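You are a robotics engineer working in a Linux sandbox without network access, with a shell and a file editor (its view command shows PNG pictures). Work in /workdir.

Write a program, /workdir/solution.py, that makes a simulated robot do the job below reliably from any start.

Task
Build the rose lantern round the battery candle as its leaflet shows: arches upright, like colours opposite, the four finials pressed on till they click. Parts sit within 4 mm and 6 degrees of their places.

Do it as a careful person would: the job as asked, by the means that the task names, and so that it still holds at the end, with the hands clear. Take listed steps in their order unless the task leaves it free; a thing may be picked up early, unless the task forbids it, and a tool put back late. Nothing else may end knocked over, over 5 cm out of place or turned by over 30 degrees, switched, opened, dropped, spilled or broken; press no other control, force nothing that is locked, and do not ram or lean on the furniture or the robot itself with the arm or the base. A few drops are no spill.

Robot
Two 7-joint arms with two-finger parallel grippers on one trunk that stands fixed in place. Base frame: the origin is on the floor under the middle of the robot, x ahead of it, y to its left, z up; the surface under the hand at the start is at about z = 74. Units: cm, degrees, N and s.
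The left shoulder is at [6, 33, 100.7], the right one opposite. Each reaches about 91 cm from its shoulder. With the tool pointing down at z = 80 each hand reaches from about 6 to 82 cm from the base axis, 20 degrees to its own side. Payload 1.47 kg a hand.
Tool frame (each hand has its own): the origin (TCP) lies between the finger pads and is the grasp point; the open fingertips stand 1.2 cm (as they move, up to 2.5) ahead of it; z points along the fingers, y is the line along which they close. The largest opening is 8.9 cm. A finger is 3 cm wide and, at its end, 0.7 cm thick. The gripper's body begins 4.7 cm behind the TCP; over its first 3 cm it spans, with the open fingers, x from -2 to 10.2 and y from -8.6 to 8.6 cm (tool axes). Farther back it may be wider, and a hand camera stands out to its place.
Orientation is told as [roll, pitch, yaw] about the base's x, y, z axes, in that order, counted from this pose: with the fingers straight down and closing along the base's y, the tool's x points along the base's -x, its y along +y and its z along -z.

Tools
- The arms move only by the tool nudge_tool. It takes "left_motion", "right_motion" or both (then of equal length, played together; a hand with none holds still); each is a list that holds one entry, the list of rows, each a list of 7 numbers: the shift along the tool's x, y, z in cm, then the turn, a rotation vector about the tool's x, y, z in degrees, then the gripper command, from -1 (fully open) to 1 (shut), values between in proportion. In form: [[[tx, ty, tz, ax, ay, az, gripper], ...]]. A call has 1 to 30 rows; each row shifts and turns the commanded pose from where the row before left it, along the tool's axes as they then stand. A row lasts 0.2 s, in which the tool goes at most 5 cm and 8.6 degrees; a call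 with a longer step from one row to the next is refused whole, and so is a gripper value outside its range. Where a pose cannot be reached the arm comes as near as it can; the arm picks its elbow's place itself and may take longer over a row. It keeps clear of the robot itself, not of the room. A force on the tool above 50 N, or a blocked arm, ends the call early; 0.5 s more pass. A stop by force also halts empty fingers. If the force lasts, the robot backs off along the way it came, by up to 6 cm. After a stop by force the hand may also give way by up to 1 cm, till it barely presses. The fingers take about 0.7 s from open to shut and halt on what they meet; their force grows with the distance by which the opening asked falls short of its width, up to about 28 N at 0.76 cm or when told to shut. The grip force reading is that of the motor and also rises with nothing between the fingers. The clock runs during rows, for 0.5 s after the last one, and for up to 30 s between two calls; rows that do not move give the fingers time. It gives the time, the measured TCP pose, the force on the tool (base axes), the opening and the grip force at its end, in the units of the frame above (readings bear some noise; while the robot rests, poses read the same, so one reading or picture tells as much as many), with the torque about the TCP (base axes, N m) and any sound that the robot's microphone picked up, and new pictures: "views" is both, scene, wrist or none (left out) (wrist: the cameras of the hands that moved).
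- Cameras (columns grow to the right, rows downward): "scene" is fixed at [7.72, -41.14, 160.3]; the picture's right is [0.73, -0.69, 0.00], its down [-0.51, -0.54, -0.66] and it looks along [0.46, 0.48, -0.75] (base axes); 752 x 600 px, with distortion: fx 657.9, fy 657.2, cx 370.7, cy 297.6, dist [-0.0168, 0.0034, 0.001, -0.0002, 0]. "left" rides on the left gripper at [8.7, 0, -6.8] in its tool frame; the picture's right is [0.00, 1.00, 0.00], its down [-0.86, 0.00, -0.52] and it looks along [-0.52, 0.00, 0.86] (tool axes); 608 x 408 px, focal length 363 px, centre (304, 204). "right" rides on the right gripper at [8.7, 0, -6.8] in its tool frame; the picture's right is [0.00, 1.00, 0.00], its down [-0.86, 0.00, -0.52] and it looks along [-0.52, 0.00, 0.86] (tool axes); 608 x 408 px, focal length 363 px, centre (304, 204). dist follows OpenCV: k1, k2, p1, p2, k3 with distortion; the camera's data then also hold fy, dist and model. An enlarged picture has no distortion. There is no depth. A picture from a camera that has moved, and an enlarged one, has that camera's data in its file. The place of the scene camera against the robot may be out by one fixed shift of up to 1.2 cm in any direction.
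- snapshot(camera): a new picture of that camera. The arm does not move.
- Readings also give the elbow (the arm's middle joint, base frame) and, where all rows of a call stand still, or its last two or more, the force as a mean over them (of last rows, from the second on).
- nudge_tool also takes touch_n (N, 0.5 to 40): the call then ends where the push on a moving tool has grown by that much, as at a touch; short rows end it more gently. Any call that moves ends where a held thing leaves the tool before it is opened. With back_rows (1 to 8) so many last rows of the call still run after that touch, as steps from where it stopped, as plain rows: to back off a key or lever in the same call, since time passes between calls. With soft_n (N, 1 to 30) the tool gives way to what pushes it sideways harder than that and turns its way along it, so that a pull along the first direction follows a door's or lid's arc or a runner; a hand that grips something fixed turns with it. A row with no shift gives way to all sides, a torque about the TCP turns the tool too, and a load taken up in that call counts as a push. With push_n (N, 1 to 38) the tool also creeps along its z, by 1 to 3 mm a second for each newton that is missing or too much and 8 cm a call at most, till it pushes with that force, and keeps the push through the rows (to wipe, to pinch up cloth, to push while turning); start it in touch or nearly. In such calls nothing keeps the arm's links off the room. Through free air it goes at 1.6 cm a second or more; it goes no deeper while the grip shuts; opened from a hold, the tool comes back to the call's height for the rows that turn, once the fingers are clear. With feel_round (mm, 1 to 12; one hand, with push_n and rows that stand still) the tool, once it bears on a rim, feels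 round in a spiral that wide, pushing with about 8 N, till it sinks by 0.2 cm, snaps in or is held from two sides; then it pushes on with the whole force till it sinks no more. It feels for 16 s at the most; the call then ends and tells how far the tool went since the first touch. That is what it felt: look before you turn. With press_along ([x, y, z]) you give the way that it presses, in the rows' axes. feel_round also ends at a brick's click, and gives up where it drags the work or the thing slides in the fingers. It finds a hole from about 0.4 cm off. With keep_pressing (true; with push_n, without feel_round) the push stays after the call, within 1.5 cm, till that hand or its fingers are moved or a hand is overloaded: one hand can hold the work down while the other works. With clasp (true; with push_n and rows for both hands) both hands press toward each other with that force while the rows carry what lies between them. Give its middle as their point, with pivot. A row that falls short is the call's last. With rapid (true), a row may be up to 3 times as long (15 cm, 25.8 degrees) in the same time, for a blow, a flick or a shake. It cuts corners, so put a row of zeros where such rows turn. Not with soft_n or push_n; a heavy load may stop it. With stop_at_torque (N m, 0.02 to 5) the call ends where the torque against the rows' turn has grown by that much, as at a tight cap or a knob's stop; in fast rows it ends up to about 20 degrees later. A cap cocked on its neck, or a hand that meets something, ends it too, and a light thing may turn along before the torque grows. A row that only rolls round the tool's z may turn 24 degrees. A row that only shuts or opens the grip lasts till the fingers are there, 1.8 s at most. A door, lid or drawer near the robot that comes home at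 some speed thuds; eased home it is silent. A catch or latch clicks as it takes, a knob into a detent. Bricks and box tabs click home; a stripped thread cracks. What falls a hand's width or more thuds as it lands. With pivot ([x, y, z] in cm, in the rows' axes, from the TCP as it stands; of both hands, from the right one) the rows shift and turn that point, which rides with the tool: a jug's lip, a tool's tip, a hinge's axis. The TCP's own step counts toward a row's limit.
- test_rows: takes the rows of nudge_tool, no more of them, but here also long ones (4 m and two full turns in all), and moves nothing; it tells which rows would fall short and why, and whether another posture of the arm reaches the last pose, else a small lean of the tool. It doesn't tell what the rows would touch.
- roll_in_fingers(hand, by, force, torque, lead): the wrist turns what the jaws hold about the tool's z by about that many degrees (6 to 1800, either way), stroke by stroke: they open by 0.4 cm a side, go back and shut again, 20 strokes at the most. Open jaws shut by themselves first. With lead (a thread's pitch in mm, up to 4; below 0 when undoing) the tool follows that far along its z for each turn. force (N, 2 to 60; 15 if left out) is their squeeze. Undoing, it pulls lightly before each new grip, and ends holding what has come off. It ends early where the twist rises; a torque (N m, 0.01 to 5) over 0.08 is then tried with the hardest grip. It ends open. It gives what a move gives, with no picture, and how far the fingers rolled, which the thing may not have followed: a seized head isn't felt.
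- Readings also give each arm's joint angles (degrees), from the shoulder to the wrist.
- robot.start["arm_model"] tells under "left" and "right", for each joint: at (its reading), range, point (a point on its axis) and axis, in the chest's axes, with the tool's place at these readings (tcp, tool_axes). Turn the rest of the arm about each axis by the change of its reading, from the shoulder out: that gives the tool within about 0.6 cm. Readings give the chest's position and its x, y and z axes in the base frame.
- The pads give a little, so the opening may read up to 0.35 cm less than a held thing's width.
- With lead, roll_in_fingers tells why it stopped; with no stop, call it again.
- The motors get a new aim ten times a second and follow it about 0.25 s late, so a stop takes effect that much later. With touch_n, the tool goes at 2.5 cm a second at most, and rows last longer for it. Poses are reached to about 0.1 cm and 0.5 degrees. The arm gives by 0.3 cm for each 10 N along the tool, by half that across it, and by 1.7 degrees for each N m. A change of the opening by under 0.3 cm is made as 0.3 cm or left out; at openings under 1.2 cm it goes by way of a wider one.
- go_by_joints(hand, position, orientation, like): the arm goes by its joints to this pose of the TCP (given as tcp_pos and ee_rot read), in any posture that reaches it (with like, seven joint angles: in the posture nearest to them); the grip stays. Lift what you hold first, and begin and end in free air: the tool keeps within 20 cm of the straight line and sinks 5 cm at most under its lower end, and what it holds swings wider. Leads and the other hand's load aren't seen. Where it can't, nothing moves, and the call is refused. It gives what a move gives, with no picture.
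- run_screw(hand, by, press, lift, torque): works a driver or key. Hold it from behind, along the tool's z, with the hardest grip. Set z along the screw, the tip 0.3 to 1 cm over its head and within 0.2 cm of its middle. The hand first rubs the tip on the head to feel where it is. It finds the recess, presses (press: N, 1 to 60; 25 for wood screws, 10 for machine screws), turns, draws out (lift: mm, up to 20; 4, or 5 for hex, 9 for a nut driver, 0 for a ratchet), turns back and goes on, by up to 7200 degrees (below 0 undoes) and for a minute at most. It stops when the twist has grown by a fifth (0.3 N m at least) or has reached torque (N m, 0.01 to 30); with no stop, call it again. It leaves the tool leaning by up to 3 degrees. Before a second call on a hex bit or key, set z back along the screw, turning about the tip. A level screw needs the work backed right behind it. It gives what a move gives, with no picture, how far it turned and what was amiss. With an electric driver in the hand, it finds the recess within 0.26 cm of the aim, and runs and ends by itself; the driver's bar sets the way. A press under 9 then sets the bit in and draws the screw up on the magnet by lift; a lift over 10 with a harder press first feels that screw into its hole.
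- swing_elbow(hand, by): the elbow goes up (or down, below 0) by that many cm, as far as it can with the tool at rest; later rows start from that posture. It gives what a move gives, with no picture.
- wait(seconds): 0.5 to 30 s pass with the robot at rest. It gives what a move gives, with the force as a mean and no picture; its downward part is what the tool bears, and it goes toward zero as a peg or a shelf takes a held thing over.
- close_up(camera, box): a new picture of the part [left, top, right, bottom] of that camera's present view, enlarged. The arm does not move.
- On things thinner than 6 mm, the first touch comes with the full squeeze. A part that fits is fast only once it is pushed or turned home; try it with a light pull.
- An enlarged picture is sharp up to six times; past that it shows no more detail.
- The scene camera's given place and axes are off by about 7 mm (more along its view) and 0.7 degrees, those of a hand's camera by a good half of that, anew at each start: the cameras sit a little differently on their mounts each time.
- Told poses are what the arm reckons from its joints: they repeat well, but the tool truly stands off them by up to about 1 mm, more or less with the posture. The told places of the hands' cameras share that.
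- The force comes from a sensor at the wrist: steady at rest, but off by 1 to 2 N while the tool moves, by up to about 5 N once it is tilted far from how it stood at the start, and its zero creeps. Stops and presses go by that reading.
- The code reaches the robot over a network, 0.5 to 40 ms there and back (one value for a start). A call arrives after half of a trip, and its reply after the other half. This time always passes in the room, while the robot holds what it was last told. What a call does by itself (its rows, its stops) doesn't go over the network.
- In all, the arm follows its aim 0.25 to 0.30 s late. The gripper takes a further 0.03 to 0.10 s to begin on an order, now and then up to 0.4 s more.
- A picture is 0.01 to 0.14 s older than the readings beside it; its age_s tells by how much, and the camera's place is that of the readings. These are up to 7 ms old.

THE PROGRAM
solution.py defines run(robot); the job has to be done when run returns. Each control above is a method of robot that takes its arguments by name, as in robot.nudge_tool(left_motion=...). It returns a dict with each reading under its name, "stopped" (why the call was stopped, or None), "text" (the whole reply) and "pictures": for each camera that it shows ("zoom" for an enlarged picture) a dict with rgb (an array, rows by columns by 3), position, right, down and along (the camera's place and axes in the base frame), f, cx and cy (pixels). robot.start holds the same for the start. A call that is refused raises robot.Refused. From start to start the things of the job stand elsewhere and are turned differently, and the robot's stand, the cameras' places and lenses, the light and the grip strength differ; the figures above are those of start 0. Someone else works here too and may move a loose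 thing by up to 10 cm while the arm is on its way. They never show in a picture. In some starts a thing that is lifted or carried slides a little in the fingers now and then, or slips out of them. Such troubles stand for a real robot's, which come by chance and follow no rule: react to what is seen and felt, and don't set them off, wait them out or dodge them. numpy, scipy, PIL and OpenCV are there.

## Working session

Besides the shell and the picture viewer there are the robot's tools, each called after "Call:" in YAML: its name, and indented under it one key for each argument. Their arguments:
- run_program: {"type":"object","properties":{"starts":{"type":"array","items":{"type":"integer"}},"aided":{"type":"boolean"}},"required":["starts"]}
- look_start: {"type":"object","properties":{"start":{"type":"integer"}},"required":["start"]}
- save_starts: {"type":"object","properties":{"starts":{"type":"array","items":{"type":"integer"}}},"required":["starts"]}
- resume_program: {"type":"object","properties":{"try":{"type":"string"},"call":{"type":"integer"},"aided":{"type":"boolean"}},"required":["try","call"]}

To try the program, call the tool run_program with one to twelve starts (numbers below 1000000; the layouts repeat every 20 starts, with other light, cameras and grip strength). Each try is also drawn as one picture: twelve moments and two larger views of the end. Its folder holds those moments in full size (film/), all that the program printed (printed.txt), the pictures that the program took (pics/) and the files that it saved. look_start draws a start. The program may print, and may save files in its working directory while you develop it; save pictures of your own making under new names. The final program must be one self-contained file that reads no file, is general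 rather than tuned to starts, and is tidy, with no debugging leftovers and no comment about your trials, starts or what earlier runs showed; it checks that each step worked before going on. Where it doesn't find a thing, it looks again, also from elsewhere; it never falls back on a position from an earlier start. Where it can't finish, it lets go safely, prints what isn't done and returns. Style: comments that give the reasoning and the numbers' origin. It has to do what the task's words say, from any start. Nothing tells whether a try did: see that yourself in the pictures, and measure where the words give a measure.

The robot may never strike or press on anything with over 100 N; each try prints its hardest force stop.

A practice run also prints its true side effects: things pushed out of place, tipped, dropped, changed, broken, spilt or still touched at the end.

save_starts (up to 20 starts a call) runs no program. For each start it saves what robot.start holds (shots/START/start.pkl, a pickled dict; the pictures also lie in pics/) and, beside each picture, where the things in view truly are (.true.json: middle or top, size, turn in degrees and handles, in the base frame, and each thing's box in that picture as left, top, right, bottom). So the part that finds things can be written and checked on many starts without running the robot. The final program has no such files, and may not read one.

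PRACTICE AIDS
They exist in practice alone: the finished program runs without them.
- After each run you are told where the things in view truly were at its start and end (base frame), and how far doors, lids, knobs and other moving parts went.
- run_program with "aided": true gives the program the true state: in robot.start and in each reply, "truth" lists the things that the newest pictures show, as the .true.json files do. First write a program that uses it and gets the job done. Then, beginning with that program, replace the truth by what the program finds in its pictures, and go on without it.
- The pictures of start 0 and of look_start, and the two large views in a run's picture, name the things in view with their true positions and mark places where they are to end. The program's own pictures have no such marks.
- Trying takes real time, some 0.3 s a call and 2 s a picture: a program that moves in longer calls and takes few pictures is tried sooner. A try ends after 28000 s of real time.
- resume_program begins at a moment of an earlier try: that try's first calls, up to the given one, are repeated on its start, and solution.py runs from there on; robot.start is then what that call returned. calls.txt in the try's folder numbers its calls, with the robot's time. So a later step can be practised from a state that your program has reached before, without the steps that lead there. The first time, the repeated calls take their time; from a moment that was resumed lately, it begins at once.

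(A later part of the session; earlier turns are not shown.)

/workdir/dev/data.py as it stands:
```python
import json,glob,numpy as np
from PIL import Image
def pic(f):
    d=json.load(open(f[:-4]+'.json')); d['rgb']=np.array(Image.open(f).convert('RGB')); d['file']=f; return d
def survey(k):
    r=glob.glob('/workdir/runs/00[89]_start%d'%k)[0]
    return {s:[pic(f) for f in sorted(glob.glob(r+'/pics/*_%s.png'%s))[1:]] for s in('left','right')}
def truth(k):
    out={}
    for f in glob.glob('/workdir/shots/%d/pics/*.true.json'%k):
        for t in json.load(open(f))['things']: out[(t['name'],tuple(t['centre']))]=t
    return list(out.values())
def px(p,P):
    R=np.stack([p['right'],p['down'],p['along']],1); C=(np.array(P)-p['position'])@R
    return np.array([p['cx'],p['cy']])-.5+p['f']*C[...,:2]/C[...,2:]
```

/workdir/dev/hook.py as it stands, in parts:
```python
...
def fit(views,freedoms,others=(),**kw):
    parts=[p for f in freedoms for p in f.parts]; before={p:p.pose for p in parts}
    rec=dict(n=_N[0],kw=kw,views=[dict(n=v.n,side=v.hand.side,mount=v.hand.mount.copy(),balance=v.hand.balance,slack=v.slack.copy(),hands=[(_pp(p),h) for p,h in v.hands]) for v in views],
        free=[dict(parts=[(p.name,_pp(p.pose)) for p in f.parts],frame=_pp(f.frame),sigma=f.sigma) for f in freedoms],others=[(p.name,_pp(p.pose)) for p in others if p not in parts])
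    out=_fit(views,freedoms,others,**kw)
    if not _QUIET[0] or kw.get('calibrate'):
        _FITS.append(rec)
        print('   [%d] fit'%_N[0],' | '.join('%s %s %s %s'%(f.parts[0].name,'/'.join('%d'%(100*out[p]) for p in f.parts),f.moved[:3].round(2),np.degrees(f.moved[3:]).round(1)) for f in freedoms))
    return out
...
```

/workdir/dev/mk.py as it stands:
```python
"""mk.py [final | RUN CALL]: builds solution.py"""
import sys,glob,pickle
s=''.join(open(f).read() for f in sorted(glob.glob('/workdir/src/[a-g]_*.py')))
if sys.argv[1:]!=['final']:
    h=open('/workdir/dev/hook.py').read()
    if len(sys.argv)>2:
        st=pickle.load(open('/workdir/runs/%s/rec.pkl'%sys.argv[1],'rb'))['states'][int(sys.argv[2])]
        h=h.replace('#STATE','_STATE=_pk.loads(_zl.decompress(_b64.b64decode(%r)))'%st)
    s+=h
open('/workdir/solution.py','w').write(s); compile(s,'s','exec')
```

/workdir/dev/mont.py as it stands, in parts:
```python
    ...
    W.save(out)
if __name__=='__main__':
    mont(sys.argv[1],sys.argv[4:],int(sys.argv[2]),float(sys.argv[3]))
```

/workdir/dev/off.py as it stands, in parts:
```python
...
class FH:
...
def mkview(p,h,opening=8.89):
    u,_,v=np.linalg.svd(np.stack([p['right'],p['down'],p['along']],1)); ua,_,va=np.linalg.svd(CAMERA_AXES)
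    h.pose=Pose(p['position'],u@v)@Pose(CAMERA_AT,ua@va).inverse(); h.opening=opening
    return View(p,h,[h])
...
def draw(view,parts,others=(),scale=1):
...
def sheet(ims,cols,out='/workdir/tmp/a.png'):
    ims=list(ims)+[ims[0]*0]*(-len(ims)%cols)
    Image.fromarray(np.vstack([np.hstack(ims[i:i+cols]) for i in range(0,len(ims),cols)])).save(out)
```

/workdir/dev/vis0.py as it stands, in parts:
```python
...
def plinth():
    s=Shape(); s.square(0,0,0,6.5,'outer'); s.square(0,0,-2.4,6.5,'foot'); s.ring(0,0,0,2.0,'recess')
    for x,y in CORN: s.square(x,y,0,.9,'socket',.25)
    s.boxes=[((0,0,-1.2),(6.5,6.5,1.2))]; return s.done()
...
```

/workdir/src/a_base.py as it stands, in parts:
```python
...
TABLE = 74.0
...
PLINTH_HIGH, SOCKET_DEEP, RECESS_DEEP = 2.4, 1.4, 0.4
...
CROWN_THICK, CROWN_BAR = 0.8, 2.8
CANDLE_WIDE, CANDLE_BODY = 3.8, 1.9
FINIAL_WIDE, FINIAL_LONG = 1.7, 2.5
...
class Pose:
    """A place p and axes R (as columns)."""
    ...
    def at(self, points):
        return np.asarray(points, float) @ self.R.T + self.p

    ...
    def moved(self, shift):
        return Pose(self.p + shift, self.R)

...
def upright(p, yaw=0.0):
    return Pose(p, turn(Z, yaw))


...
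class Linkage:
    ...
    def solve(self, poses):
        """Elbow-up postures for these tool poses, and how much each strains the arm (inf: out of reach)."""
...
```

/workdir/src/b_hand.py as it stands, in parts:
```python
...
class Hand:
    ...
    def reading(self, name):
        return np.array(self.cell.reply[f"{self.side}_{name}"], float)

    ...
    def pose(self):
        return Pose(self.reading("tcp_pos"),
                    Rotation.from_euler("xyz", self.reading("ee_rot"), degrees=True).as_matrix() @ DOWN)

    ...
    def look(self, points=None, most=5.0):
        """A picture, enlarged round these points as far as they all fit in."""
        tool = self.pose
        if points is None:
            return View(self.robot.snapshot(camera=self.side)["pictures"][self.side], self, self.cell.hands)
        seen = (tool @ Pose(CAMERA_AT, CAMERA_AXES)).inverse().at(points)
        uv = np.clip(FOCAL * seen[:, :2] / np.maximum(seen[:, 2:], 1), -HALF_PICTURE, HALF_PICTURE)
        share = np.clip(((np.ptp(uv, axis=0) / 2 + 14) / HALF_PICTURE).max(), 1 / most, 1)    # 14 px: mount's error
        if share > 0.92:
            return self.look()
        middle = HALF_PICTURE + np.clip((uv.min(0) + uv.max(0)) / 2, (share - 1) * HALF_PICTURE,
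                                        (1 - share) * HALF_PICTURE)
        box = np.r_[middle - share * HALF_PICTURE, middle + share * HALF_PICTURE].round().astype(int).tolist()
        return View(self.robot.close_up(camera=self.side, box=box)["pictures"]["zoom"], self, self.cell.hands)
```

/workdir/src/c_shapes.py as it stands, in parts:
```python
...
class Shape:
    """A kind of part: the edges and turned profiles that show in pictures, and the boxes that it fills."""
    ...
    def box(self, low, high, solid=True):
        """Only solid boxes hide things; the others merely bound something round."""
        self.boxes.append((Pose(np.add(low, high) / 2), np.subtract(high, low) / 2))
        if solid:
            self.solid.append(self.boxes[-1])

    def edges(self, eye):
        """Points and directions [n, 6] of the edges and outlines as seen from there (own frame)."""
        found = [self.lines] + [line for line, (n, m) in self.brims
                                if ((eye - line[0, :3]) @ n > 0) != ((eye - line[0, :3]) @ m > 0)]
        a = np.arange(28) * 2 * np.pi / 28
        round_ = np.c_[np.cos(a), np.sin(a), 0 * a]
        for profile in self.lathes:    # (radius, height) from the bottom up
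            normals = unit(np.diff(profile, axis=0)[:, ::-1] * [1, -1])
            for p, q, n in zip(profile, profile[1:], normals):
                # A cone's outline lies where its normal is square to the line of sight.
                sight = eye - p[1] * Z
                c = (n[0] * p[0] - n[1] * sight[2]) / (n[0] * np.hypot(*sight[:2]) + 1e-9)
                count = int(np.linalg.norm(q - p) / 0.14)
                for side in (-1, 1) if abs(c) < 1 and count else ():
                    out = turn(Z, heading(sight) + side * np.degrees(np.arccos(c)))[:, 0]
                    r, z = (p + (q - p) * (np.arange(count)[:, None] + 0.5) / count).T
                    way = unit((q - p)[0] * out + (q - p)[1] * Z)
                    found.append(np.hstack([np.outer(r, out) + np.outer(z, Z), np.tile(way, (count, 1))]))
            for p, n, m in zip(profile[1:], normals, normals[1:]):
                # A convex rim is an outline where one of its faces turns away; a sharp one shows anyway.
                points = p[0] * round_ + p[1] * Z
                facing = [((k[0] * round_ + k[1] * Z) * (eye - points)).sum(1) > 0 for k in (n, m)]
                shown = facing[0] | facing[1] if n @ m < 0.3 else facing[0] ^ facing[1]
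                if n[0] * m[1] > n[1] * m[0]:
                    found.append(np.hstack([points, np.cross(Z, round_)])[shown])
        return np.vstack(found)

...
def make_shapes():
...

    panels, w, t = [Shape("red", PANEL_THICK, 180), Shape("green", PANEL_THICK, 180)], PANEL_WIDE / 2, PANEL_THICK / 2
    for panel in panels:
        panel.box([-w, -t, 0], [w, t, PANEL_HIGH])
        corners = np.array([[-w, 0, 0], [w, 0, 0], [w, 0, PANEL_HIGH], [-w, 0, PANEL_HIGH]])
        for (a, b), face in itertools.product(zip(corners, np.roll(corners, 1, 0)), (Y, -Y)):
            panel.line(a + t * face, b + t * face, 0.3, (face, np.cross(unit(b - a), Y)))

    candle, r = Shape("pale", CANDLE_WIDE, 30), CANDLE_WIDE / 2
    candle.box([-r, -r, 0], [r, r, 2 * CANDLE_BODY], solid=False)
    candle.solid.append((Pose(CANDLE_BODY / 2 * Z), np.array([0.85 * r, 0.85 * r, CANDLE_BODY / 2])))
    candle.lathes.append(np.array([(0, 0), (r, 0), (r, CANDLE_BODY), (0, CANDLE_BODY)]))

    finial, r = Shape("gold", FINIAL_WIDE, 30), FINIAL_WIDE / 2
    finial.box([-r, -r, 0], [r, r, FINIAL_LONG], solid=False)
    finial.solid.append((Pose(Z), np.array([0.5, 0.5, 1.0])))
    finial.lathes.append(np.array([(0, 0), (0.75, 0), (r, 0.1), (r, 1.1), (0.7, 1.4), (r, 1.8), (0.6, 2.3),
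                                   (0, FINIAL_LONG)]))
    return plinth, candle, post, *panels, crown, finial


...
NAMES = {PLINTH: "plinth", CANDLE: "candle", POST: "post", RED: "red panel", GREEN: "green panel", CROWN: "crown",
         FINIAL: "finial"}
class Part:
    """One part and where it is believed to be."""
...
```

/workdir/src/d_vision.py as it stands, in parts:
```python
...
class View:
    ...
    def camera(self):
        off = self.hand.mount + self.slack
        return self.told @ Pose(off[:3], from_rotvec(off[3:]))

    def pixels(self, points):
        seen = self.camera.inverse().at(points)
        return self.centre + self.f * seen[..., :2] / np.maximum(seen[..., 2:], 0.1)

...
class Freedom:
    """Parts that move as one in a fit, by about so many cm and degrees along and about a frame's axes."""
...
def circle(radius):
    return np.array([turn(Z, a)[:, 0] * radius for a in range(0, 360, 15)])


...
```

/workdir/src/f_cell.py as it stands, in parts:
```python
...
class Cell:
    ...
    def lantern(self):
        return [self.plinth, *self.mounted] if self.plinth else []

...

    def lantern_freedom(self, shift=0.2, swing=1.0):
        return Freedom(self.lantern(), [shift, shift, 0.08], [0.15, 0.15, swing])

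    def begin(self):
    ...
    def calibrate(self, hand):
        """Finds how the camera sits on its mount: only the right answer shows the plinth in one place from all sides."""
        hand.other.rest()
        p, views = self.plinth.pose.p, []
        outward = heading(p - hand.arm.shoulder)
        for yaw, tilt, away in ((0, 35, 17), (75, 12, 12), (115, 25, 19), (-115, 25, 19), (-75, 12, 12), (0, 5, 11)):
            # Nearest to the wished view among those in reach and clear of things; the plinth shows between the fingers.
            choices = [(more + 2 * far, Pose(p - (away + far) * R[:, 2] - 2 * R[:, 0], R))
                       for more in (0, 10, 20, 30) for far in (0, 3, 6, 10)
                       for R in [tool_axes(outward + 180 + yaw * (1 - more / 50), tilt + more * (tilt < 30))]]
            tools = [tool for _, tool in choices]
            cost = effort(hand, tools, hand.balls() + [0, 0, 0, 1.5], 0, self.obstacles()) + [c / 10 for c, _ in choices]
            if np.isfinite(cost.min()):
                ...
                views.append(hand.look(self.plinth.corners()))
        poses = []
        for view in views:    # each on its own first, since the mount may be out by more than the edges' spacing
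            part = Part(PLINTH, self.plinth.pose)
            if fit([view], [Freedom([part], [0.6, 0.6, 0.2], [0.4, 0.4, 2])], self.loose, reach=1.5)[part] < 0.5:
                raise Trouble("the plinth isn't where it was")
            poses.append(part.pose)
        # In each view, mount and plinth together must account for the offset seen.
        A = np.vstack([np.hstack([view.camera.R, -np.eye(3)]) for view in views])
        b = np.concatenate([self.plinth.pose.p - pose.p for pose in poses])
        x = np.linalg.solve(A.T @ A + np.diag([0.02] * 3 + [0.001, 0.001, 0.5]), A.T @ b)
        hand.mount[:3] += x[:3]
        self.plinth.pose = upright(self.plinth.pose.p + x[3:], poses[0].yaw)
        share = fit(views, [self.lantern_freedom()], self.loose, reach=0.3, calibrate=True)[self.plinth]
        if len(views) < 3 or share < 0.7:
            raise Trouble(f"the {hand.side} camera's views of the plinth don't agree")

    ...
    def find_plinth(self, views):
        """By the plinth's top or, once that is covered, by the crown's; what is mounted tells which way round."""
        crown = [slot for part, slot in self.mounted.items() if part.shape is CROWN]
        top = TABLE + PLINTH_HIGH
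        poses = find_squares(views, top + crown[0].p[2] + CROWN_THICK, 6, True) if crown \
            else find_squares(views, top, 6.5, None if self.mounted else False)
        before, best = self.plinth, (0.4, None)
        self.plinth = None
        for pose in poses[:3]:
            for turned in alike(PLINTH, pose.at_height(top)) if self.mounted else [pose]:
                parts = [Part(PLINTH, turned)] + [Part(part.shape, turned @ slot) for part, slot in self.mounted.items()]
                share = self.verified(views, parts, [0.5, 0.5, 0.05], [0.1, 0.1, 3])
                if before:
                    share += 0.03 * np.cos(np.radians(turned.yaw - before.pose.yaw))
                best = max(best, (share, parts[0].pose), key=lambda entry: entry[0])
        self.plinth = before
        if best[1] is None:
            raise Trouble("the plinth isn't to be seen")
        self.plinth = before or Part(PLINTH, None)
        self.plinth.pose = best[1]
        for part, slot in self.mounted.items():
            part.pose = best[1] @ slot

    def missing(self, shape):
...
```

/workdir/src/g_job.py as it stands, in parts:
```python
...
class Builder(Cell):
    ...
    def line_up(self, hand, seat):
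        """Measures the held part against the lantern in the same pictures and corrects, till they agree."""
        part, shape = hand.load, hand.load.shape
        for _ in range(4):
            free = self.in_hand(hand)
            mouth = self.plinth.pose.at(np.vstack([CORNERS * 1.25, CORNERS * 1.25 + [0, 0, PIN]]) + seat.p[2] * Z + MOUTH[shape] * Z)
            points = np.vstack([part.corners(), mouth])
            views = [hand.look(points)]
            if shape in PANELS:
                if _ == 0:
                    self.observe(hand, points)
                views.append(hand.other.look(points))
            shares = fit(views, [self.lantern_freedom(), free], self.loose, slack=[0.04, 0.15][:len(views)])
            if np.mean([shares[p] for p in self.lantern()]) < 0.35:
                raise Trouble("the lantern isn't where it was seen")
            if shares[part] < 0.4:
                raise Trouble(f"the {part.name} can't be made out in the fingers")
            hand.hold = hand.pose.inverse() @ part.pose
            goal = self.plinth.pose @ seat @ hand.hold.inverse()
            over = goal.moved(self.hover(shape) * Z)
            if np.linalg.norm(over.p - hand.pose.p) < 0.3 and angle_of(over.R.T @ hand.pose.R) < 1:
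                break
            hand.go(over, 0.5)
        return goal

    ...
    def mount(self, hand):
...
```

View /workdir/tmp/a.png

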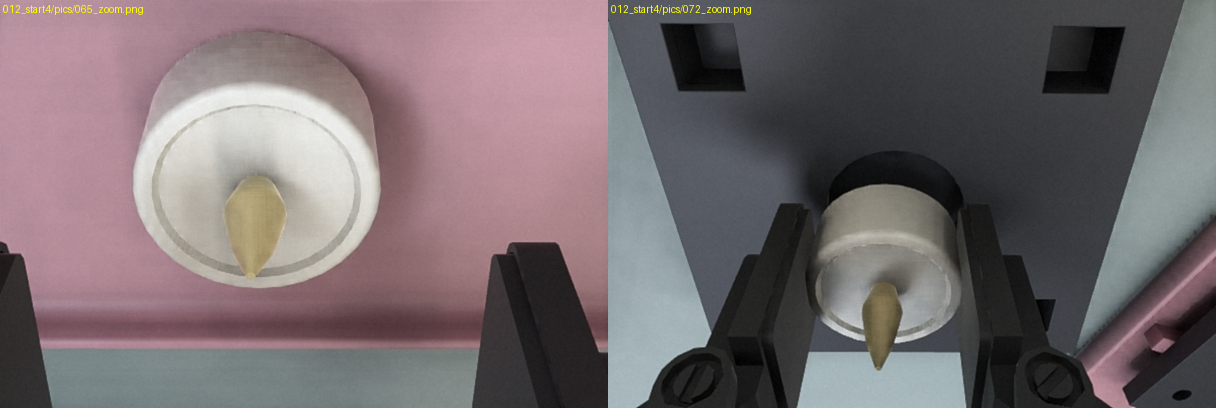

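```bash
cd /workdir && cat > dev/rep.py <<'EOF'
"""rep.py RUN n [n...]: replays recorded fits with the present code and draws them -> tmp/a.png"""
from off import *
import pickle
BY={v:k for k,v in NAMES.items()}
def load(run):
    run=glob.glob('/workdir/runs/%s*'%run)[0]
    rec=pickle.load(open(run+'/rec.pkl','rb'))
    calls=[l.split() for l in open(run+'/calls.txt') if l[0].isdigit()]
    ns=[int(c[0]) for c in calls if c[3] in('snapshot','close_up')]
    files=sorted(f for f in glob.glob(run+'/pics/*.png') if not f.split('/')[-1].startswith('000_'))
    files.sort(key=lambda f:int(f.split('/')[-1].split('_')[0]))
    rec['files']=dict(zip(ns[::-1],files[::-1])); return rec
def setup(rec,r):
    hands={}; views=[]
    for v in r['views']:
        h=hands.setdefault(v['side'],FH(v['side'])); h.mount=v['mount'].copy(); h.balance=v['balance']
        w=mkview(pic(rec['files'][v['n']]),h); w.hands=[(Pose(*p),s) for p,s in v['hands']]; w.slack=v['slack'].copy(); views.append(w)
    fr=[]
    for f in r['free']:
        F=Freedom([Part(BY[n],Pose(*p)) for n,p in f['parts']],[1,1,1],[1,1,1],Pose(*f['frame'])); F.sigma=f['sigma'].copy(); fr.append(F)
    return views,fr,[Part(BY[n],Pose(*p)) for n,p in r['others']]
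def replay(rec,r,scale=1,say=True):
    views,fr,others=setup(rec,r); out=fit(views,fr,others,**r['kw'])
    if say: print('[%d]'%r['n'],' | '.join('%s %s %s %s'%(f.parts[0].name,'/'.join('%d'%(100*out[p]) for p in f.parts),f.moved[:3].round(2),np.degrees(f.moved[3:]).round(1)) for f in fr))
    return [draw(v,list(out),others,scale) for v in views]
if __name__=='__main__':
    np.set_printoptions(suppress=True)
    rec=load(sys.argv[1]); a=sys.argv[2:]; scale=1
    if a and a[0].startswith('x'): scale=float(a.pop(0)[1:])
    ims=[im for r in rec['fits'] if str(r['n']) in a or not a for im in replay(rec,r,scale)]
    h,w=np.max([i.shape[:2] for i in ims],0); ims=[np.pad(i,((0,h-i.shape[0]),(0,w-i.shape[1]),(0,0))) for i in ims]
    sheet(ims,min(len(ims),2 if len(ims)<5 or scale>1 else 3))
EOF
python dev/rep.py 012_start4 x1.5 52 57
```

```text
[52] candle 68 [ 0.04 -0.07 -0.01] [-0. -0.  0.]
[57] plinth 95 [ 0.18 -0.13 -0.03] [-0.   0.  -0.1] | candle 27 [-0.1  -0.03 -0.02] [-0.4 -0.5  0. ]
```

View /workdir/tmp/a.png

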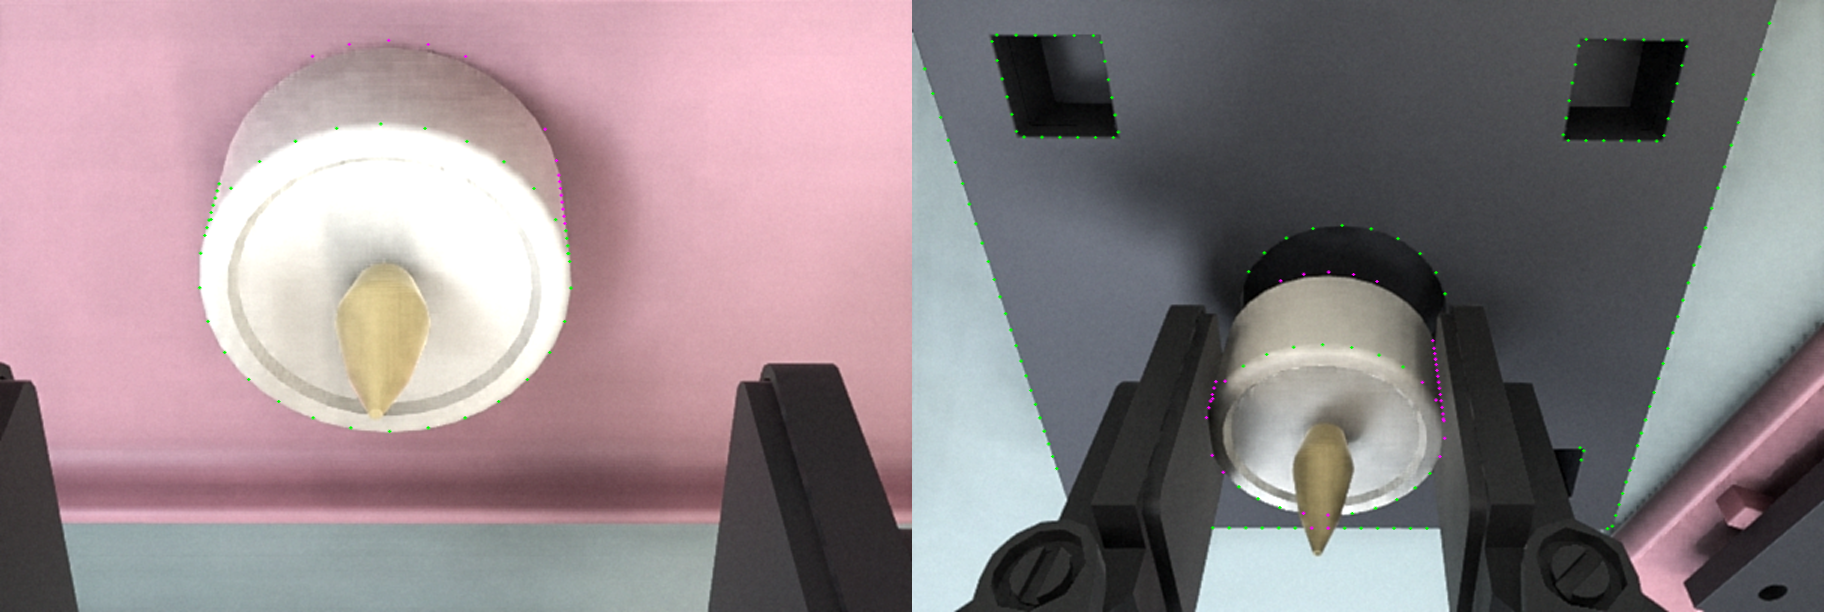

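```bash
cd /workdir && cat > dev/m4.py <<'EOF'
from rep import *
np.set_printoptions(suppress=True,precision=3)
rec=load('012_start4')
r=[r for r in rec['fits'] if r['n']==52][0]
views,fr,o=setup(rec,r); v=views[0]; fit(views,fr,o)
c=fr[0].parts[0]; print(c.pose.p, v.camera.p)
im=cv2.resize(v.rgb.astype(np.uint8)[15:305,110:410],None,fx=4,fy=4,interpolation=cv2.INTER_CUBIC)
def ring(rr,z,col):
    a=np.linspace(0,2*np.pi,60); P=c.pose.at(np.c_[rr*np.cos(a),rr*np.sin(a),z+0*a])
    for uv in (v.pixels(P)-[110,15]+.5)*4-.5: cv2.circle(im,tuple(np.rint(uv).astype(int)),2,col,-1)
ring(1.8,0,(255,0,0)); ring(1.9,0.1,(0,0,255)); ring(1.9,1.75,(0,255,0)); ring(1.58,1.9,(255,0,255)); ring(1.58,1.75,(0,255,255))
Image.fromarray(im).save('tmp/a.png')
EOF
python dev/m4.py; grep -h -A8 '"name": "battery\|andle' shots/4/pics/000_scene.true.json | head -40; python - <<'EOF'
import sys; sys.path.insert(0,'/workdir/dev')
from data import *
for t in truth(4): print(t['name'],t['centre'],t.get('size'))
EOF
```

```text
[ 67.067 -27.551  74.156] [ 67.788 -19.283  88.044]
{"time_s": 0.0, "things": [{"name": "lantern plinth", "centre": [66.9, 2.3, 75.2], "size": [13.0, 13.0, 2.4], "yaw": -157.0, "tilt": 0, "foot_top_z": [74.0, 76.4], "box": [289, 211, 409, 326]}, {"name": "grooved post", "centre": [55.0, 17.0, 81.3], "size": [1.6, 1.6, 13.4], "yaw": -90.0, "tilt": 0, "foot_top_z": [74.6, 88.0], "box": [308, 360, 329, 397]}, {"name": "red window panel", "centre": [55.2, 27.0, 79.5], "size": [8.0, 0.2, 9.9], "yaw": -90.0, "tilt": 2, "foot_top_z": [74.6, 84.5], "box": [227, 399, 288, 454]}, {"name": "grooved post", "centre": [60.0, 17.0, 81.3], "size": [1.6, 1.6, 13.4], "yaw": -90.0, "tilt": 0, "foot_top_z": [74.6, 88.0], "box": [284, 331, 307, 370]}, {"name": "green window panel", "centre": [60.2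, 27.0, 79.5], "size": [8.0, 0.2, 9.9], "yaw": -90.0, "tilt": 2, "foot_top_z": [74.6, 84.5], "box": [204, 369, 266, 425]}, {"name": "grooved post", "centre": [65.0, 17.0, 81.3], "size": [1.6, 1.6, 13.4], "yaw": -90.0, "tilt": 0, "foot_top_z": [74.6, 88.0], "box": [261, 303, 285, 344]}, {"name": "red window panel", "centre": [65.2, 27.0, 79.5], "size": [8.0, 0.2, 9.9], "yaw": -90.0, "tilt": 2, "foot_top_z": [74.6, 84.5], "box": [182, 340, 244, 397]}, {"name": "grooved post", "centre": [70.0, 17.0, 81.3], "size": [1.6, 1.6, 13.4], "yaw": -90.0, "tilt": 0, "foot_top_z": [74.6, 88.0], "box": [238, 276, 264, 317]}, {"name": "green window panel", "centre": [70.2, 27.0, 79.5], "size": [8.0, 0.2, 9.9], "yaw": -90.0, "tilt": 2, "foot_top_z": [74.6, 84.5], "box": [160, 312, 224, 371]}, {"name": "lantern crown", "centre": [67.0, -16.8, 75.6], "size": [12.0, 12.0, 0.8], "yaw": -90.0, "tilt": 0, "foot_top_z": [75.2, 76.0], "box": [391, 144, 502, 244]}, {"name": "battery candle", "centre": [67.0, -27.5, 76.3], "size": [3.8, 3.8, 3.8], "yaw": -90.0, "tilt": 0, "foot_top_z": [74.4, 78.2], "box": [485, 142, 511, 169]}, {"name": "finial", "centre": [39.7, -8.8, 74.8], "size": [1.7, 1.7, 2.5], "yaw": 85.0, "tilt": 90, "foot_top_z": [74.0, 75.7], "box": [523, 349, 542, 367]}, {"name": "finial", "centre": [57.6, -22.7, 75.2], "size": [1.7, 1.7, 2.5], "yaw": -13.0, "tilt": 90, "foot_top_z": [74.2, 76.3], "box": [507, 208, 524, 223]}, {"name": "finial", "centre": [52.3, -25.2, 75.2], "size": [1.7, 1.7, 2.5], "yaw": 0.0, "tilt": 92, "foot_top_z": [74.0, 76.5], "box": [545, 221, 561, 237]}, {"name": "finial", "centre": [56.4, -13.5, 75.2], "size": [1.7, 1.7, 2.5], "yaw": -54.0, "tilt": 90, "foot_top_z": [74.2, 76.3], "box": [468, 248, 485, 262]}, {"name": "lantern parts tray", "centre": [63.0, -20.3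, 74.6], "size": [23.0, 25.0, 1.2], "yaw": -90.0, "tilt": 0, "foot_top_z": [74.0, 75.2], "box": [373, 107, 572, 303]}]}
lantern plinth [66.9, 2.3, 75.2] [13.0, 13.0, 2.4]
grooved post [55.0, 17.0, 81.3] [1.6, 1.6, 13.4]
red window panel [55.2, 27.0, 79.5] [8.0, 0.2, 9.9]
grooved post [60.0, 17.0, 81.3] [1.6, 1.6, 13.4]
green window panel [60.2, 27.0, 79.5] [8.0, 0.2, 9.9]
grooved post [65.0, 17.0, 81.3] [1.6, 1.6, 13.4]
red window panel [65.2, 27.0, 79.5] [8.0, 0.2, 9.9]
grooved post [70.0, 17.0, 81.3] [1.6, 1.6, 13.4]
green window panel [70.2, 27.0, 79.5] [8.0, 0.2, 9.9]
lantern crown [67.0, -16.8, 75.6] [12.0, 12.0, 0.8]
battery candle [67.0, -27.5, 76.3] [3.8, 3.8, 3.8]
finial [39.7, -8.8, 74.8] [1.7, 1.7, 2.5]
finial [57.6, -22.7, 75.2] [1.7, 1.7, 2.5]
finial [52.3, -25.2, 75.2] [1.7, 1.7, 2.5]
finial [56.4, -13.5, 75.2] [1.7, 1.7, 2.5]
lantern parts tray [63.0, -20.3, 74.6] [23.0, 25.0, 1.2]
```

View /workdir/tmp/a.png

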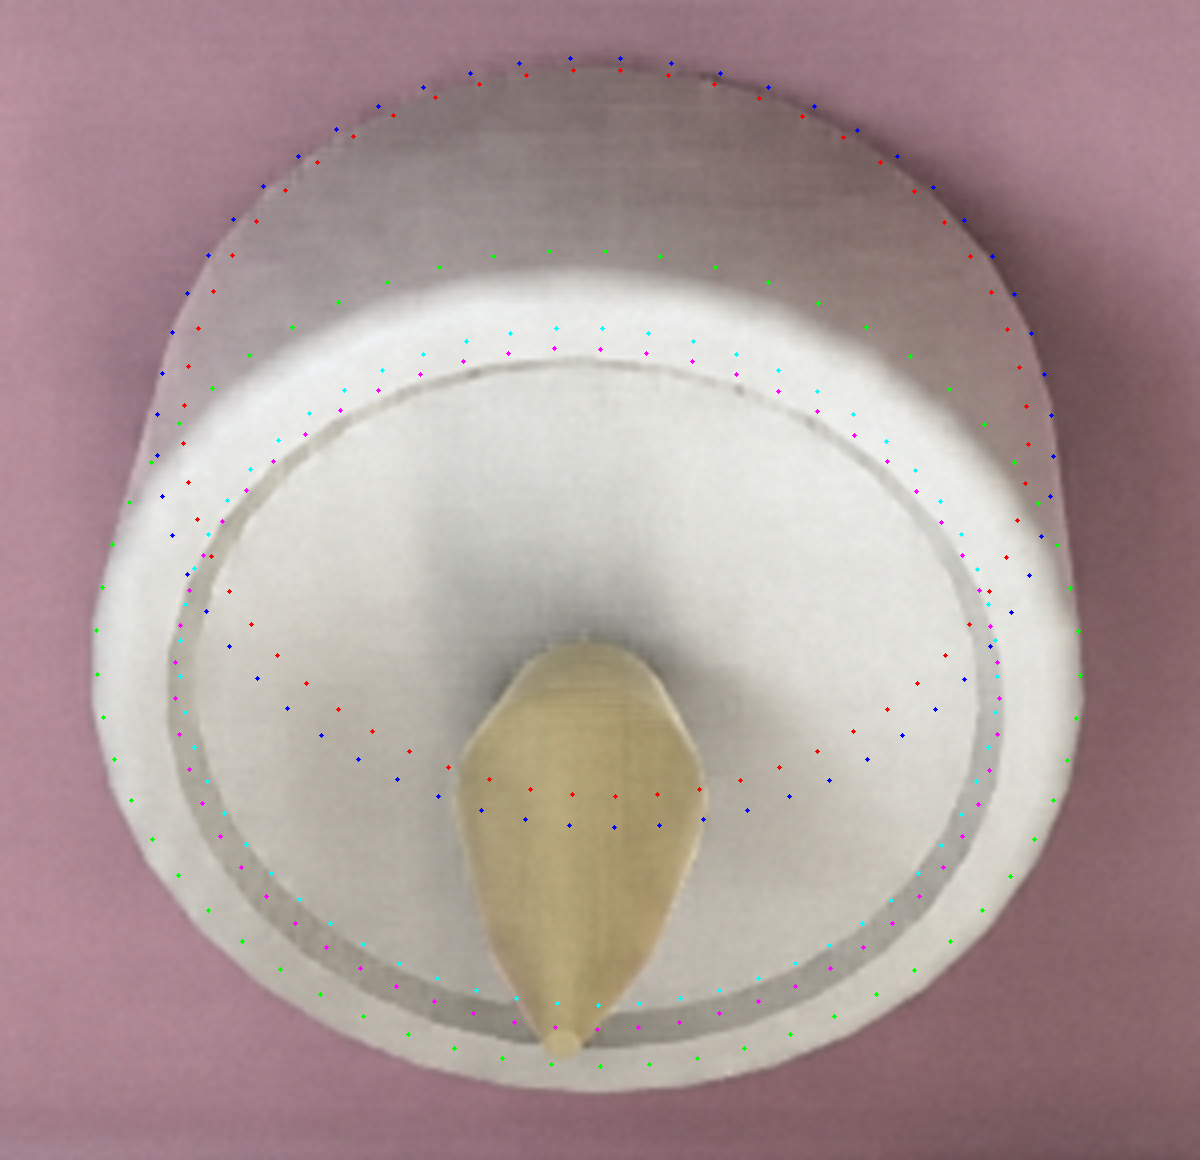

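```bash
cd /workdir && python - <<'EOF'
import sys; sys.path.insert(0,'/workdir/dev')
from data import *
print(sorted(set(tuple(t['foot_top_z']) for k in range(20) for t in truth(k) if 'plinth' in t['name'])))
import re
def sub(f,a,b,n=1):
    s=open(f).read(); assert s.count(a)>=1,(f,a); open(f,'w').write(s.replace(a,b))
sub('src/a_base.py','CANDLE_WIDE, CANDLE_BODY = 3.8, 1.9','CANDLE_WIDE, CANDLE_BODY, CANDLE_HIGH = 3.8, 2.0, 3.8')
sub('src/c_shapes.py','''    candle.box([-r, -r, 0], [r, r, 2 * CANDLE_BODY], solid=False)
    candle.solid.append((Pose(CANDLE_BODY / 2 * Z), np.array([0.85 * r, 0.85 * r, CANDLE_BODY / 2])))
    candle.lathes.append(np.array([(0, 0), (r, 0), (r, CANDLE_BODY), (0, CANDLE_BODY)]))
''','''    candle.box([-r, -r, 0], [r, r, CANDLE_BODY], solid=False)
    candle.box([-0.4, -0.4, CANDLE_BODY], [0.4, 0.4, CANDLE_HIGH])    # the flame
    candle.solid += [(upright(CANDLE_BODY / 2 * Z, a), np.array([0.9 * r, 0.38 * r, CANDLE_BODY / 2]))
                     for a in range(0, 180, 45)]
    candle.lathes.append(np.array([(0, 0), (r - 0.1, 0), (r, 0.1), (r, CANDLE_BODY - 0.1), (r - 0.1, CANDLE_BODY),
                                   (0, CANDLE_BODY)]))
    candle.ring(CANDLE_BODY * Z, 1.6, 28)
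''')
sub('src/c_shapes.py','a = np.arange(28) * 2 * np.pi / 28','a = np.arange(40) * 2 * np.pi / 40')
sub('src/f_cell.py','''    def lantern_freedom(self, shift=0.2, swing=1.0):
        return Freedom(self.lantern(), [shift, shift, 0.08], [0.15, 0.15, swing])
''','''    def put_lantern(self, pose):
        self.plinth.pose = upright(np.r_[pose.p[:2], TABLE + PLINTH_HIGH], pose.yaw)
        for part, slot in self.mounted.items():
            part.pose = self.plinth.pose @ slot

    def lantern_freedom(self, rise=0.08):
        """The lantern stands level on the table; it only seems to rise and lean by what an arm is off its reading."""
        self.put_lantern(self.plinth.pose)
        return Freedom(self.lantern(), [0.2, 0.2, rise], [0.15, 0.15, 1.0])
''')
sub('src/f_cell.py','''        A = np.vstack([np.hstack([view.camera.R, -np.eye(3)]) for view in views])
        b = np.concatenate([self.plinth.pose.p - pose.p for pose in poses])
        x = np.linalg.solve(A.T @ A + np.diag([0.02] * 3 + [0.001, 0.001, 0.5]), A.T @ b)
        hand.mount[:3] += x[:3]
        self.plinth.pose = upright(self.plinth.pose.p + x[3:], poses[0].yaw)
        share = fit(views, [self.lantern_freedom()], self.loose, reach=0.3, calibrate=True)[self.plinth]
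''','''        A = np.vstack([np.hstack([view.camera.R, -np.eye(3, 2)]) for view in views])
        b = np.concatenate([self.plinth.pose.p - pose.p for pose in poses])
        x = np.linalg.solve(A.T @ A + np.diag([0.02] * 3 + [0.001] * 2), A.T @ b)
        hand.mount[:3] += x[:3]
        self.plinth.pose = upright(self.plinth.pose.p + np.r_[x[3:], 0], poses[0].yaw)
        share = fit(views, [self.lantern_freedom(0.01)], self.loose, reach=0.3, calibrate=True)[self.plinth]
''')
sub('src/f_cell.py','''        self.plinth.pose = best[1]
        for part, slot in self.mounted.items():
            part.pose = best[1] @ slot
''','''        self.put_lantern(best[1])
''')
sub('src/f_cell.py','''        p, views = self.plinth.pose.p, []
''','''        self.put_lantern(self.plinth.pose)
        p, views = self.plinth.pose.p, []
''')
EOF
cat > dev/sub.py <<'EOF'
def sub(f,a,b):
    f='/workdir/'+f; s=open(f).read(); assert s.count(a)==1,(f,s.count(a),a); open(f,'w').write(s.replace(a,b))
EOF
python dev/rep.py 012_start4 x1.5 52 57 && python dev/mk.py
```

```text
[(74.0, 76.4)]
[52] candle 73 [ 0.05 -0.07 -0.02] [-0.1 -0.  -0. ]
[57] plinth 95 [ 0.18 -0.12 -0.03] [-0.   0.  -0.1] | candle 38 [-0.12 -0.02  0.01] [ 0. -0.  0.]
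```

Call:
run_program:
  starts: [4]

```text
start 4: the program ran to its end; ended at 89 s after 57 calls; force stops 0; side effects: lamp candle is still touched; picture: runs/013_start4/film.png
truly, at the start (base frame, cm): lantern plinth middle [66.9, 2.3, 75.2], turned -157.0 degrees; grooved post middle [55.0, 17.0, 81.3], turned -90.0 degrees; red window panel middle [55.2, 27.0, 79.5], turned -90.0 degrees; grooved post middle [60.0, 17.0, 81.3], turned -90.0 degrees; green window panel middle [60.2, 27.0, 79.5], turned -90.0 degrees; grooved post middle [65.0, 17.0, 81.3], turned -90.0 degrees; red window panel middle [65.2, 27.0, 79.5], turned -90.0 degrees; grooved post middle [70.0, 17.0, 81.3], turned -90.0 degrees; green window panel middle [70.2, 27.0, 79.5], turned -90.0 degrees; lantern crown middle [67.0, -16.8, 75.6], turned -90.0 degrees; battery candle middle [67.0, -27.5, 76.3], turned -90.0 degrees; finial middle [39.7, -8.8, 74.8], turned 85.0 degrees; finial middle [57.6, -22.7, 75.2], turned -13.0 degrees; finial middle [52.3, -25.2, 75.2], turned 0.0 degrees; finial middle [56.4, -13.5, 75.2], turned -54.0 degrees; lantern parts tray middle [63.0, -20.3, 74.6], turned -90.0 degrees
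truly, at the end (base frame, cm): lantern plinth middle [66.9, 2.3, 75.2], turned -157.0 degrees; grooved post middle [55.0, 17.0, 81.3], turned -90.0 degrees; red window panel middle [55.2, 27.0, 79.5], turned -90.0 degrees; grooved post middle [60.0, 17.0, 81.3], turned -90.0 degrees; green window panel middle [60.2, 27.0, 79.5], turned -90.0 degrees; grooved post middle [65.0, 17.0, 81.3], turned -90.0 degrees; red window panel middle [65.2, 27.0, 79.5], turned -90.0 degrees; grooved post middle [70.0, 17.0, 81.3], turned -90.0 degrees; green window panel middle [70.2, 27.0, 79.5], turned -90.0 degrees; lantern crown middle [67.0, -16.8, 75.6], turned -90.0 degrees; battery candle middle [66.7, 2.4, 79.3], turned -157.0 degrees; finial middle [39.7, -8.8, 74.8], turned 85.0 degrees; finial middle [56.4, -13.5, 75.2], turned -54.0 degrees; panel rack middle [62.5, 23.0, 75.0], turned -90.0 degrees; lantern parts tray middle [63.0, -20.3, 74.6], turned -90.0 degrees; lantern leaflet middle [90.7, 8.2, 87.3], turned -88.0 degrees
   [19] found plinth(66.8,2.4,76.4|23) post(60.0,16.9,74.4|0) post(70.2,17.2,74.4|0) post(65.0,17.1,74.5|0) post(54.9,17.1,74.5|-1) red panel(65.1,27.2,75.0|89) red panel(54.9,27.2,74.7|89) green panel(60.1,27.1,74.9|89) green panel(70.0,27.2,74.8|-269) crown(66.9,-16.1,75.6|0) candle(67.1,-26.7,74.3|0) finial(57.7,-22.2,74.4|0) finial(39.8,-8.2,74.0|0) finial(56.4,-12.8,74.4|0) finial(52.2,-24.9,74.4|0)
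   [32] fit plinth 98 [-0.  0. -0.] [-0.  -0.   0.1]
   mount right [0.48 0.34 0.33] [ 0.21  0.35 -0.04] [66.97  2.23 76.4 ]
   [48] fit plinth 99 [-0.   -0.   -0.01] [0.1 0.  0.1]
   mount left [ 0.04 -0.02  0.13] [-0.08  0.08 -0.12] [66.72  2.31 76.39]
   [48] found plinth(66.7,2.3,76.4|23) post(60.0,16.9,74.4|0) post(65.0,16.9,74.5|0) post(54.9,16.9,74.4|0) post(70.2,17.1,74.3|0) red panel(65.0,27.1,75.0|89) red panel(54.9,27.0,74.7|89) green panel(60.1,27.1,74.9|-269) green panel(70.0,27.1,74.7|-269) crown(66.9,-16.8,75.3|0) candle(67.0,-27.5,74.2|0) finial(57.6,-22.7,74.4|0) finial(56.2,-13.7,74.4|0) finial(52.2,-25.1,74.4|0) finial(39.5,-9.2,74.0|0)
== [48] t=68.5 add candle
   pick right candle(67.0,-27.5,74.2|0) tool yaw -89 tilt 0
   [52] fit candle 72 [0.07 0.08 0.09] [-0.1 -0.  -0. ]
   [57] fit plinth 96 [ 0.2  -0.14  0.01] [-0.  -0.  -0.1] | candle 39 [-0.06 -0.04  0.04] [ 0.2 -0.1 -0. ]
   [57] trouble in mount: the candle can't be made out in the fingers
Traceback (most recent call last):
  File "solution.py", line 1455, in run
    try: _run(_Rec(robot))
         ~~~~^^^^^^^^^^^^^
  File "solution.py", line 1371, in run
    job.add(shape)
    ~~~~~~~^^^^^^^
  File "solution.py", line 1417, in g
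    try: r=f(s,*a,**k)
           ~^^^^^^^^^^
  File "solution.py", line 1354, in add
    self.mount(hand)
    ~~~~~~~~~~^^^^^^
  File "solution.py", line 1417, in g
    try: r=f(s,*a,**k)
           ~^^^^^^^^^^
  File "solution.py", line 1329, in mount
    goal = self.line_up(hand, seat)
  File "solution.py", line 1291, in line_up
    raise Trouble(f"the {part.name} can't be made out in the fingers")
<run_path>.Trouble: the candle can't be made out in the fingers

cpu 15 s
```

```bash
cd /workdir && python dev/rep.py 013_start4 x1.5 52 57
```

```text
[52] candle 72 [0.07 0.08 0.09] [-0.1 -0.  -0. ]
[57] plinth 96 [ 0.2  -0.14  0.01] [-0.  -0.  -0.1] | candle 39 [-0.06 -0.04  0.04] [ 0.2 -0.1 -0. ]
```

View /workdir/tmp/a.png

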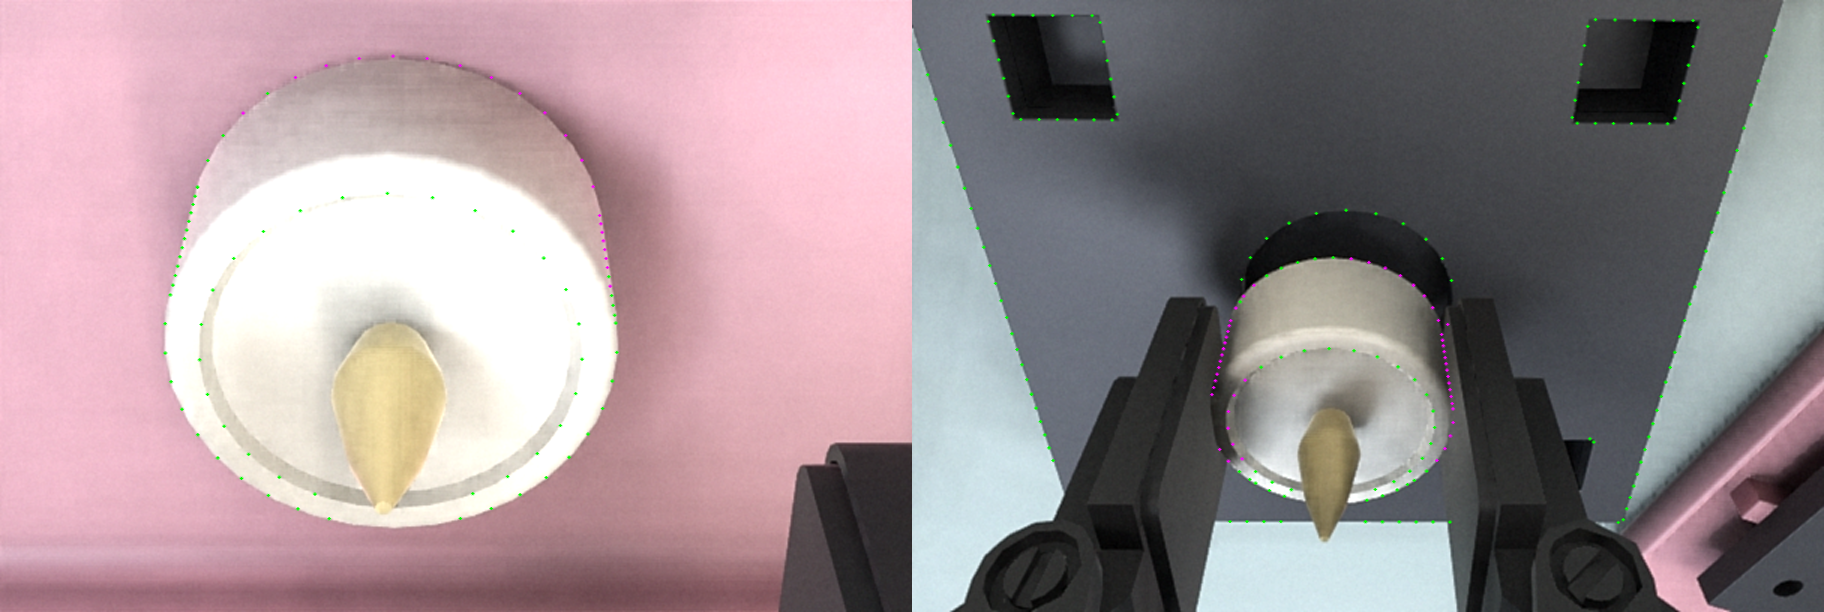

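```bash
cd /workdir && python - <<'EOF'
import sys; sys.path.insert(0,'dev')
from sub import sub
sub('src/c_shapes.py','Shape("pale", CANDLE_WIDE','Shape("wax", CANDLE_WIDE')
sub('src/d_vision.py','''                white=(''','''                wax=(value > 55) & (sat < 0.26) & (r - b > -0.01) & (r - g < 0.16),    # pale, but also in shade
                white=(''')
sub('src/g_job.py','if shares[part] < 0.4:','if shares[part] < 0.3:')
EOF
python dev/rep.py 013_start4 x1.5 52 57 && python dev/mk.py 013_start4 48
```

```text
[52] candle 88 [0.06 0.09 0.09] [-0.  0.  0.]
[57] plinth 96 [ 0.21 -0.11  0.01] [-0.  -0.  -0.1] | candle 62 [-0.3  -0.01  0.44] [-0.9 -3.4  0. ]
```

Call:
resume_program:
  try: "013_start4"
  call: 48

```text
start 4: the program ran to its end; ended at 229 s after 106 calls; force stops 0; side effects: none; picture: runs/014_start4/film.png
truly, at the start (base frame, cm): lantern plinth middle [66.9, 2.3, 75.2], turned -157.0 degrees; grooved post middle [55.0, 17.0, 81.3], turned -90.0 degrees; red window panel middle [55.2, 27.0, 79.5], turned -90.0 degrees; grooved post middle [60.0, 17.0, 81.3], turned -90.0 degrees; green window panel middle [60.2, 27.0, 79.5], turned -90.0 degrees; grooved post middle [65.0, 17.0, 81.3], turned -90.0 degrees; red window panel middle [65.2, 27.0, 79.5], turned -90.0 degrees; grooved post middle [70.0, 17.0, 81.3], turned -90.0 degrees; green window panel middle [70.2, 27.0, 79.5], turned -90.0 degrees; lantern crown middle [67.0, -16.8, 75.6], turned -90.0 degrees; battery candle middle [67.0, -27.5, 76.3], turned -90.0 degrees; finial middle [39.7, -8.8, 74.8], turned 85.0 degrees; finial middle [57.6, -22.7, 75.2], turned -13.0 degrees; finial middle [52.3, -25.2, 75.2], turned 0.0 degrees; finial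 middle [56.4, -13.5, 75.2], turned -54.0 degrees; lantern parts tray middle [63.0, -20.3, 74.6], turned -90.0 degrees
truly, at the end (base frame, cm): lantern plinth middle [66.8, 2.3, 75.2], turned -157.0 degrees; grooved post middle [72.7, 0.0, 81.5], turned -157.0 degrees; red window panel middle [55.2, 27.0, 79.5], turned -90.0 degrees; grooved post middle [69.2, 8.2, 81.5], turned -67.0 degrees; green window panel middle [60.2, 27.0, 79.5], turned -90.0 degrees; grooved post middle [64.4, -3.5, 81.5], turned -157.0 degrees; red window panel middle [65.2, 27.0, 79.5], turned -90.0 degrees; grooved post middle [60.9, 4.7, 81.5], turned -157.0 degrees; green window panel middle [70.2, 27.0, 79.5], turned -90.0 degrees; lantern crown middle [67.0, -16.8, 75.6], turned -90.0 degrees; battery candle middle [66.8, 2.3, 77.8], turned -157.0 degrees; finial middle [39.7, -8.8, 74.8], turned 85.0 degrees; finial middle [57.6, -22.7, 75.2], turned -13.0 degrees; finial middle [52.3, -25.2, 75.2], turned 0.0 degrees; finial middle [56.4, -13.5, 75.2], turned -54.0 degrees; folded cream t-shirt middle [60.5, -45.4, 77.1], turned -89.0 degrees
 -0.3  0.1]
   mounted post share 0.91 [ 0.04 -0.03 -0.1 ] [ 0.1 -0.3  0.1]
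== [111] t=159.5 add post
   pick left post(60.0,16.9,74.4|0) tool yaw -180 tilt 0
   [114] fit post 87 [ 0.29 -0.17  0.04] [-0.7 -0.7  0.7]
   [119] fit plinth 93/78/25/93 [-0.02 -0.08 -0.01] [-0.1 -0.1  0.1] | post 90 [ 0.06 -0.04 -0.22] [-0.2  0.7 -0.2]
   [121] at [-0.03 -0.02  0.86] rot [0.2 0.1 0.2] F [ 0.1 -0.3 -0.7] w 1.6
   [122] at [ 0.01 -0.01  0.29] rot [0.2 0.2 0.2] F [ 0.  -0.5  0. ] w 1.6
   [123] t=181.3 nudge_tool stopped in row 15 (left hand): the force on the tool changed by as much as was asked; the commanded pose now lies on the row's line, as far along as the tool got {}
   [123] at [ 0.02  0.05 -0.13] rot [-0.4  0.2 -0.2] F [-0.4 -0.2  0.2] w 1.6
   [126] fit plinth 94/41/65/91 [-0.01  0.03  0.03] [-0.  -0.2  0.1] | post 94 [ 0.06 -0.02 -0.06] [-0.1 -0.5  0.2]
   mounted post share 0.95 [ 0.04  0.02 -0.11] [-0.1 -0.5  0. ]
== [126] t=184.3 add post
   pick right post(54.9,16.9,74.4|0) tool yaw -89 tilt 14
   [130] fit post 88 [0.18 0.11 0.08] [-0.1 -0.4 -0.4]
   [137] fit plinth 94/22/75/60/90 [ 0.18 -0.16 -0.  ] [-0.1  0.  -0.2] | post 92 [-0.02 -0.05 -0.25] [-0.1  1.1 -0.5]
   [139] fit plinth 94/21/75/22/86 [0.01 0.05 0.03] [-0.2 -0.  -0. ] | post 91 [-0.03 -0.02  0.  ] [ 0.   0.1 -0.1]
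   [141] at [0.05 0.01 1.27] rot [ 0.1 -0.2 -0.1] F [-1.2 -0.5  4. ] w 1.6
   [142] t=210.9 nudge_tool stopped in row 3 (right hand): the force on the tool changed by as much as was asked; the commanded pose now lies on the row's line, as far along as the tool got {}
   [142] at [0.08 0.02 1.19] rot [-0.  -0.2 -0.2] F [0.5 0.2 0. ] w 1.6
   [144] fit plinth 95/21/72/30/87 [0.02 0.02 0.02] [-0.1 -0.  -0. ] | post 91 [ 0.05 -0.01  0.01] [ 0.2 -1.1 -0.1]
   [146] fit plinth 95/25/65/12/89 [-0.06 -0.02 -0.06] [-0.1  0.1  0.1] | post 89 [ 0.    0.   -0.05] [-0.   0.2 -0.1]
   [148] at [ 0.   -0.04  0.93] rot [ 0.2 -0.1  0.3] F [1.1 0.6 0. ] w 1.6
   [149] at [-0.01  0.01  0.38] rot [-0.4  0.1 -0.3] F [ 1.  -0.5 -0.5] w 1.6
   [150] t=222.6 nudge_tool stopped in row 14 (right hand): the force on the tool changed by as much as was asked; the commanded pose now lies on the row's line, as far along as the tool got {}
   [150] at [ 0.   -0.04 -0.1 ] rot [-0.  -0.1 -0.3] F [ 0.1 -0.6  0.9] w 1.6
   [153] fit plinth 96/29/50/90/91 [ 0.01 -0.01  0.03] [-0.2 -0.1 -0.4] | post 94 [ 0.02  0.04 -0.11] [-0.   0.  -0.4]
   mounted post share 0.95 [ 0.   -0.01 -0.22] [-0.1 -0.1  0. ]
cpu 10 s
```

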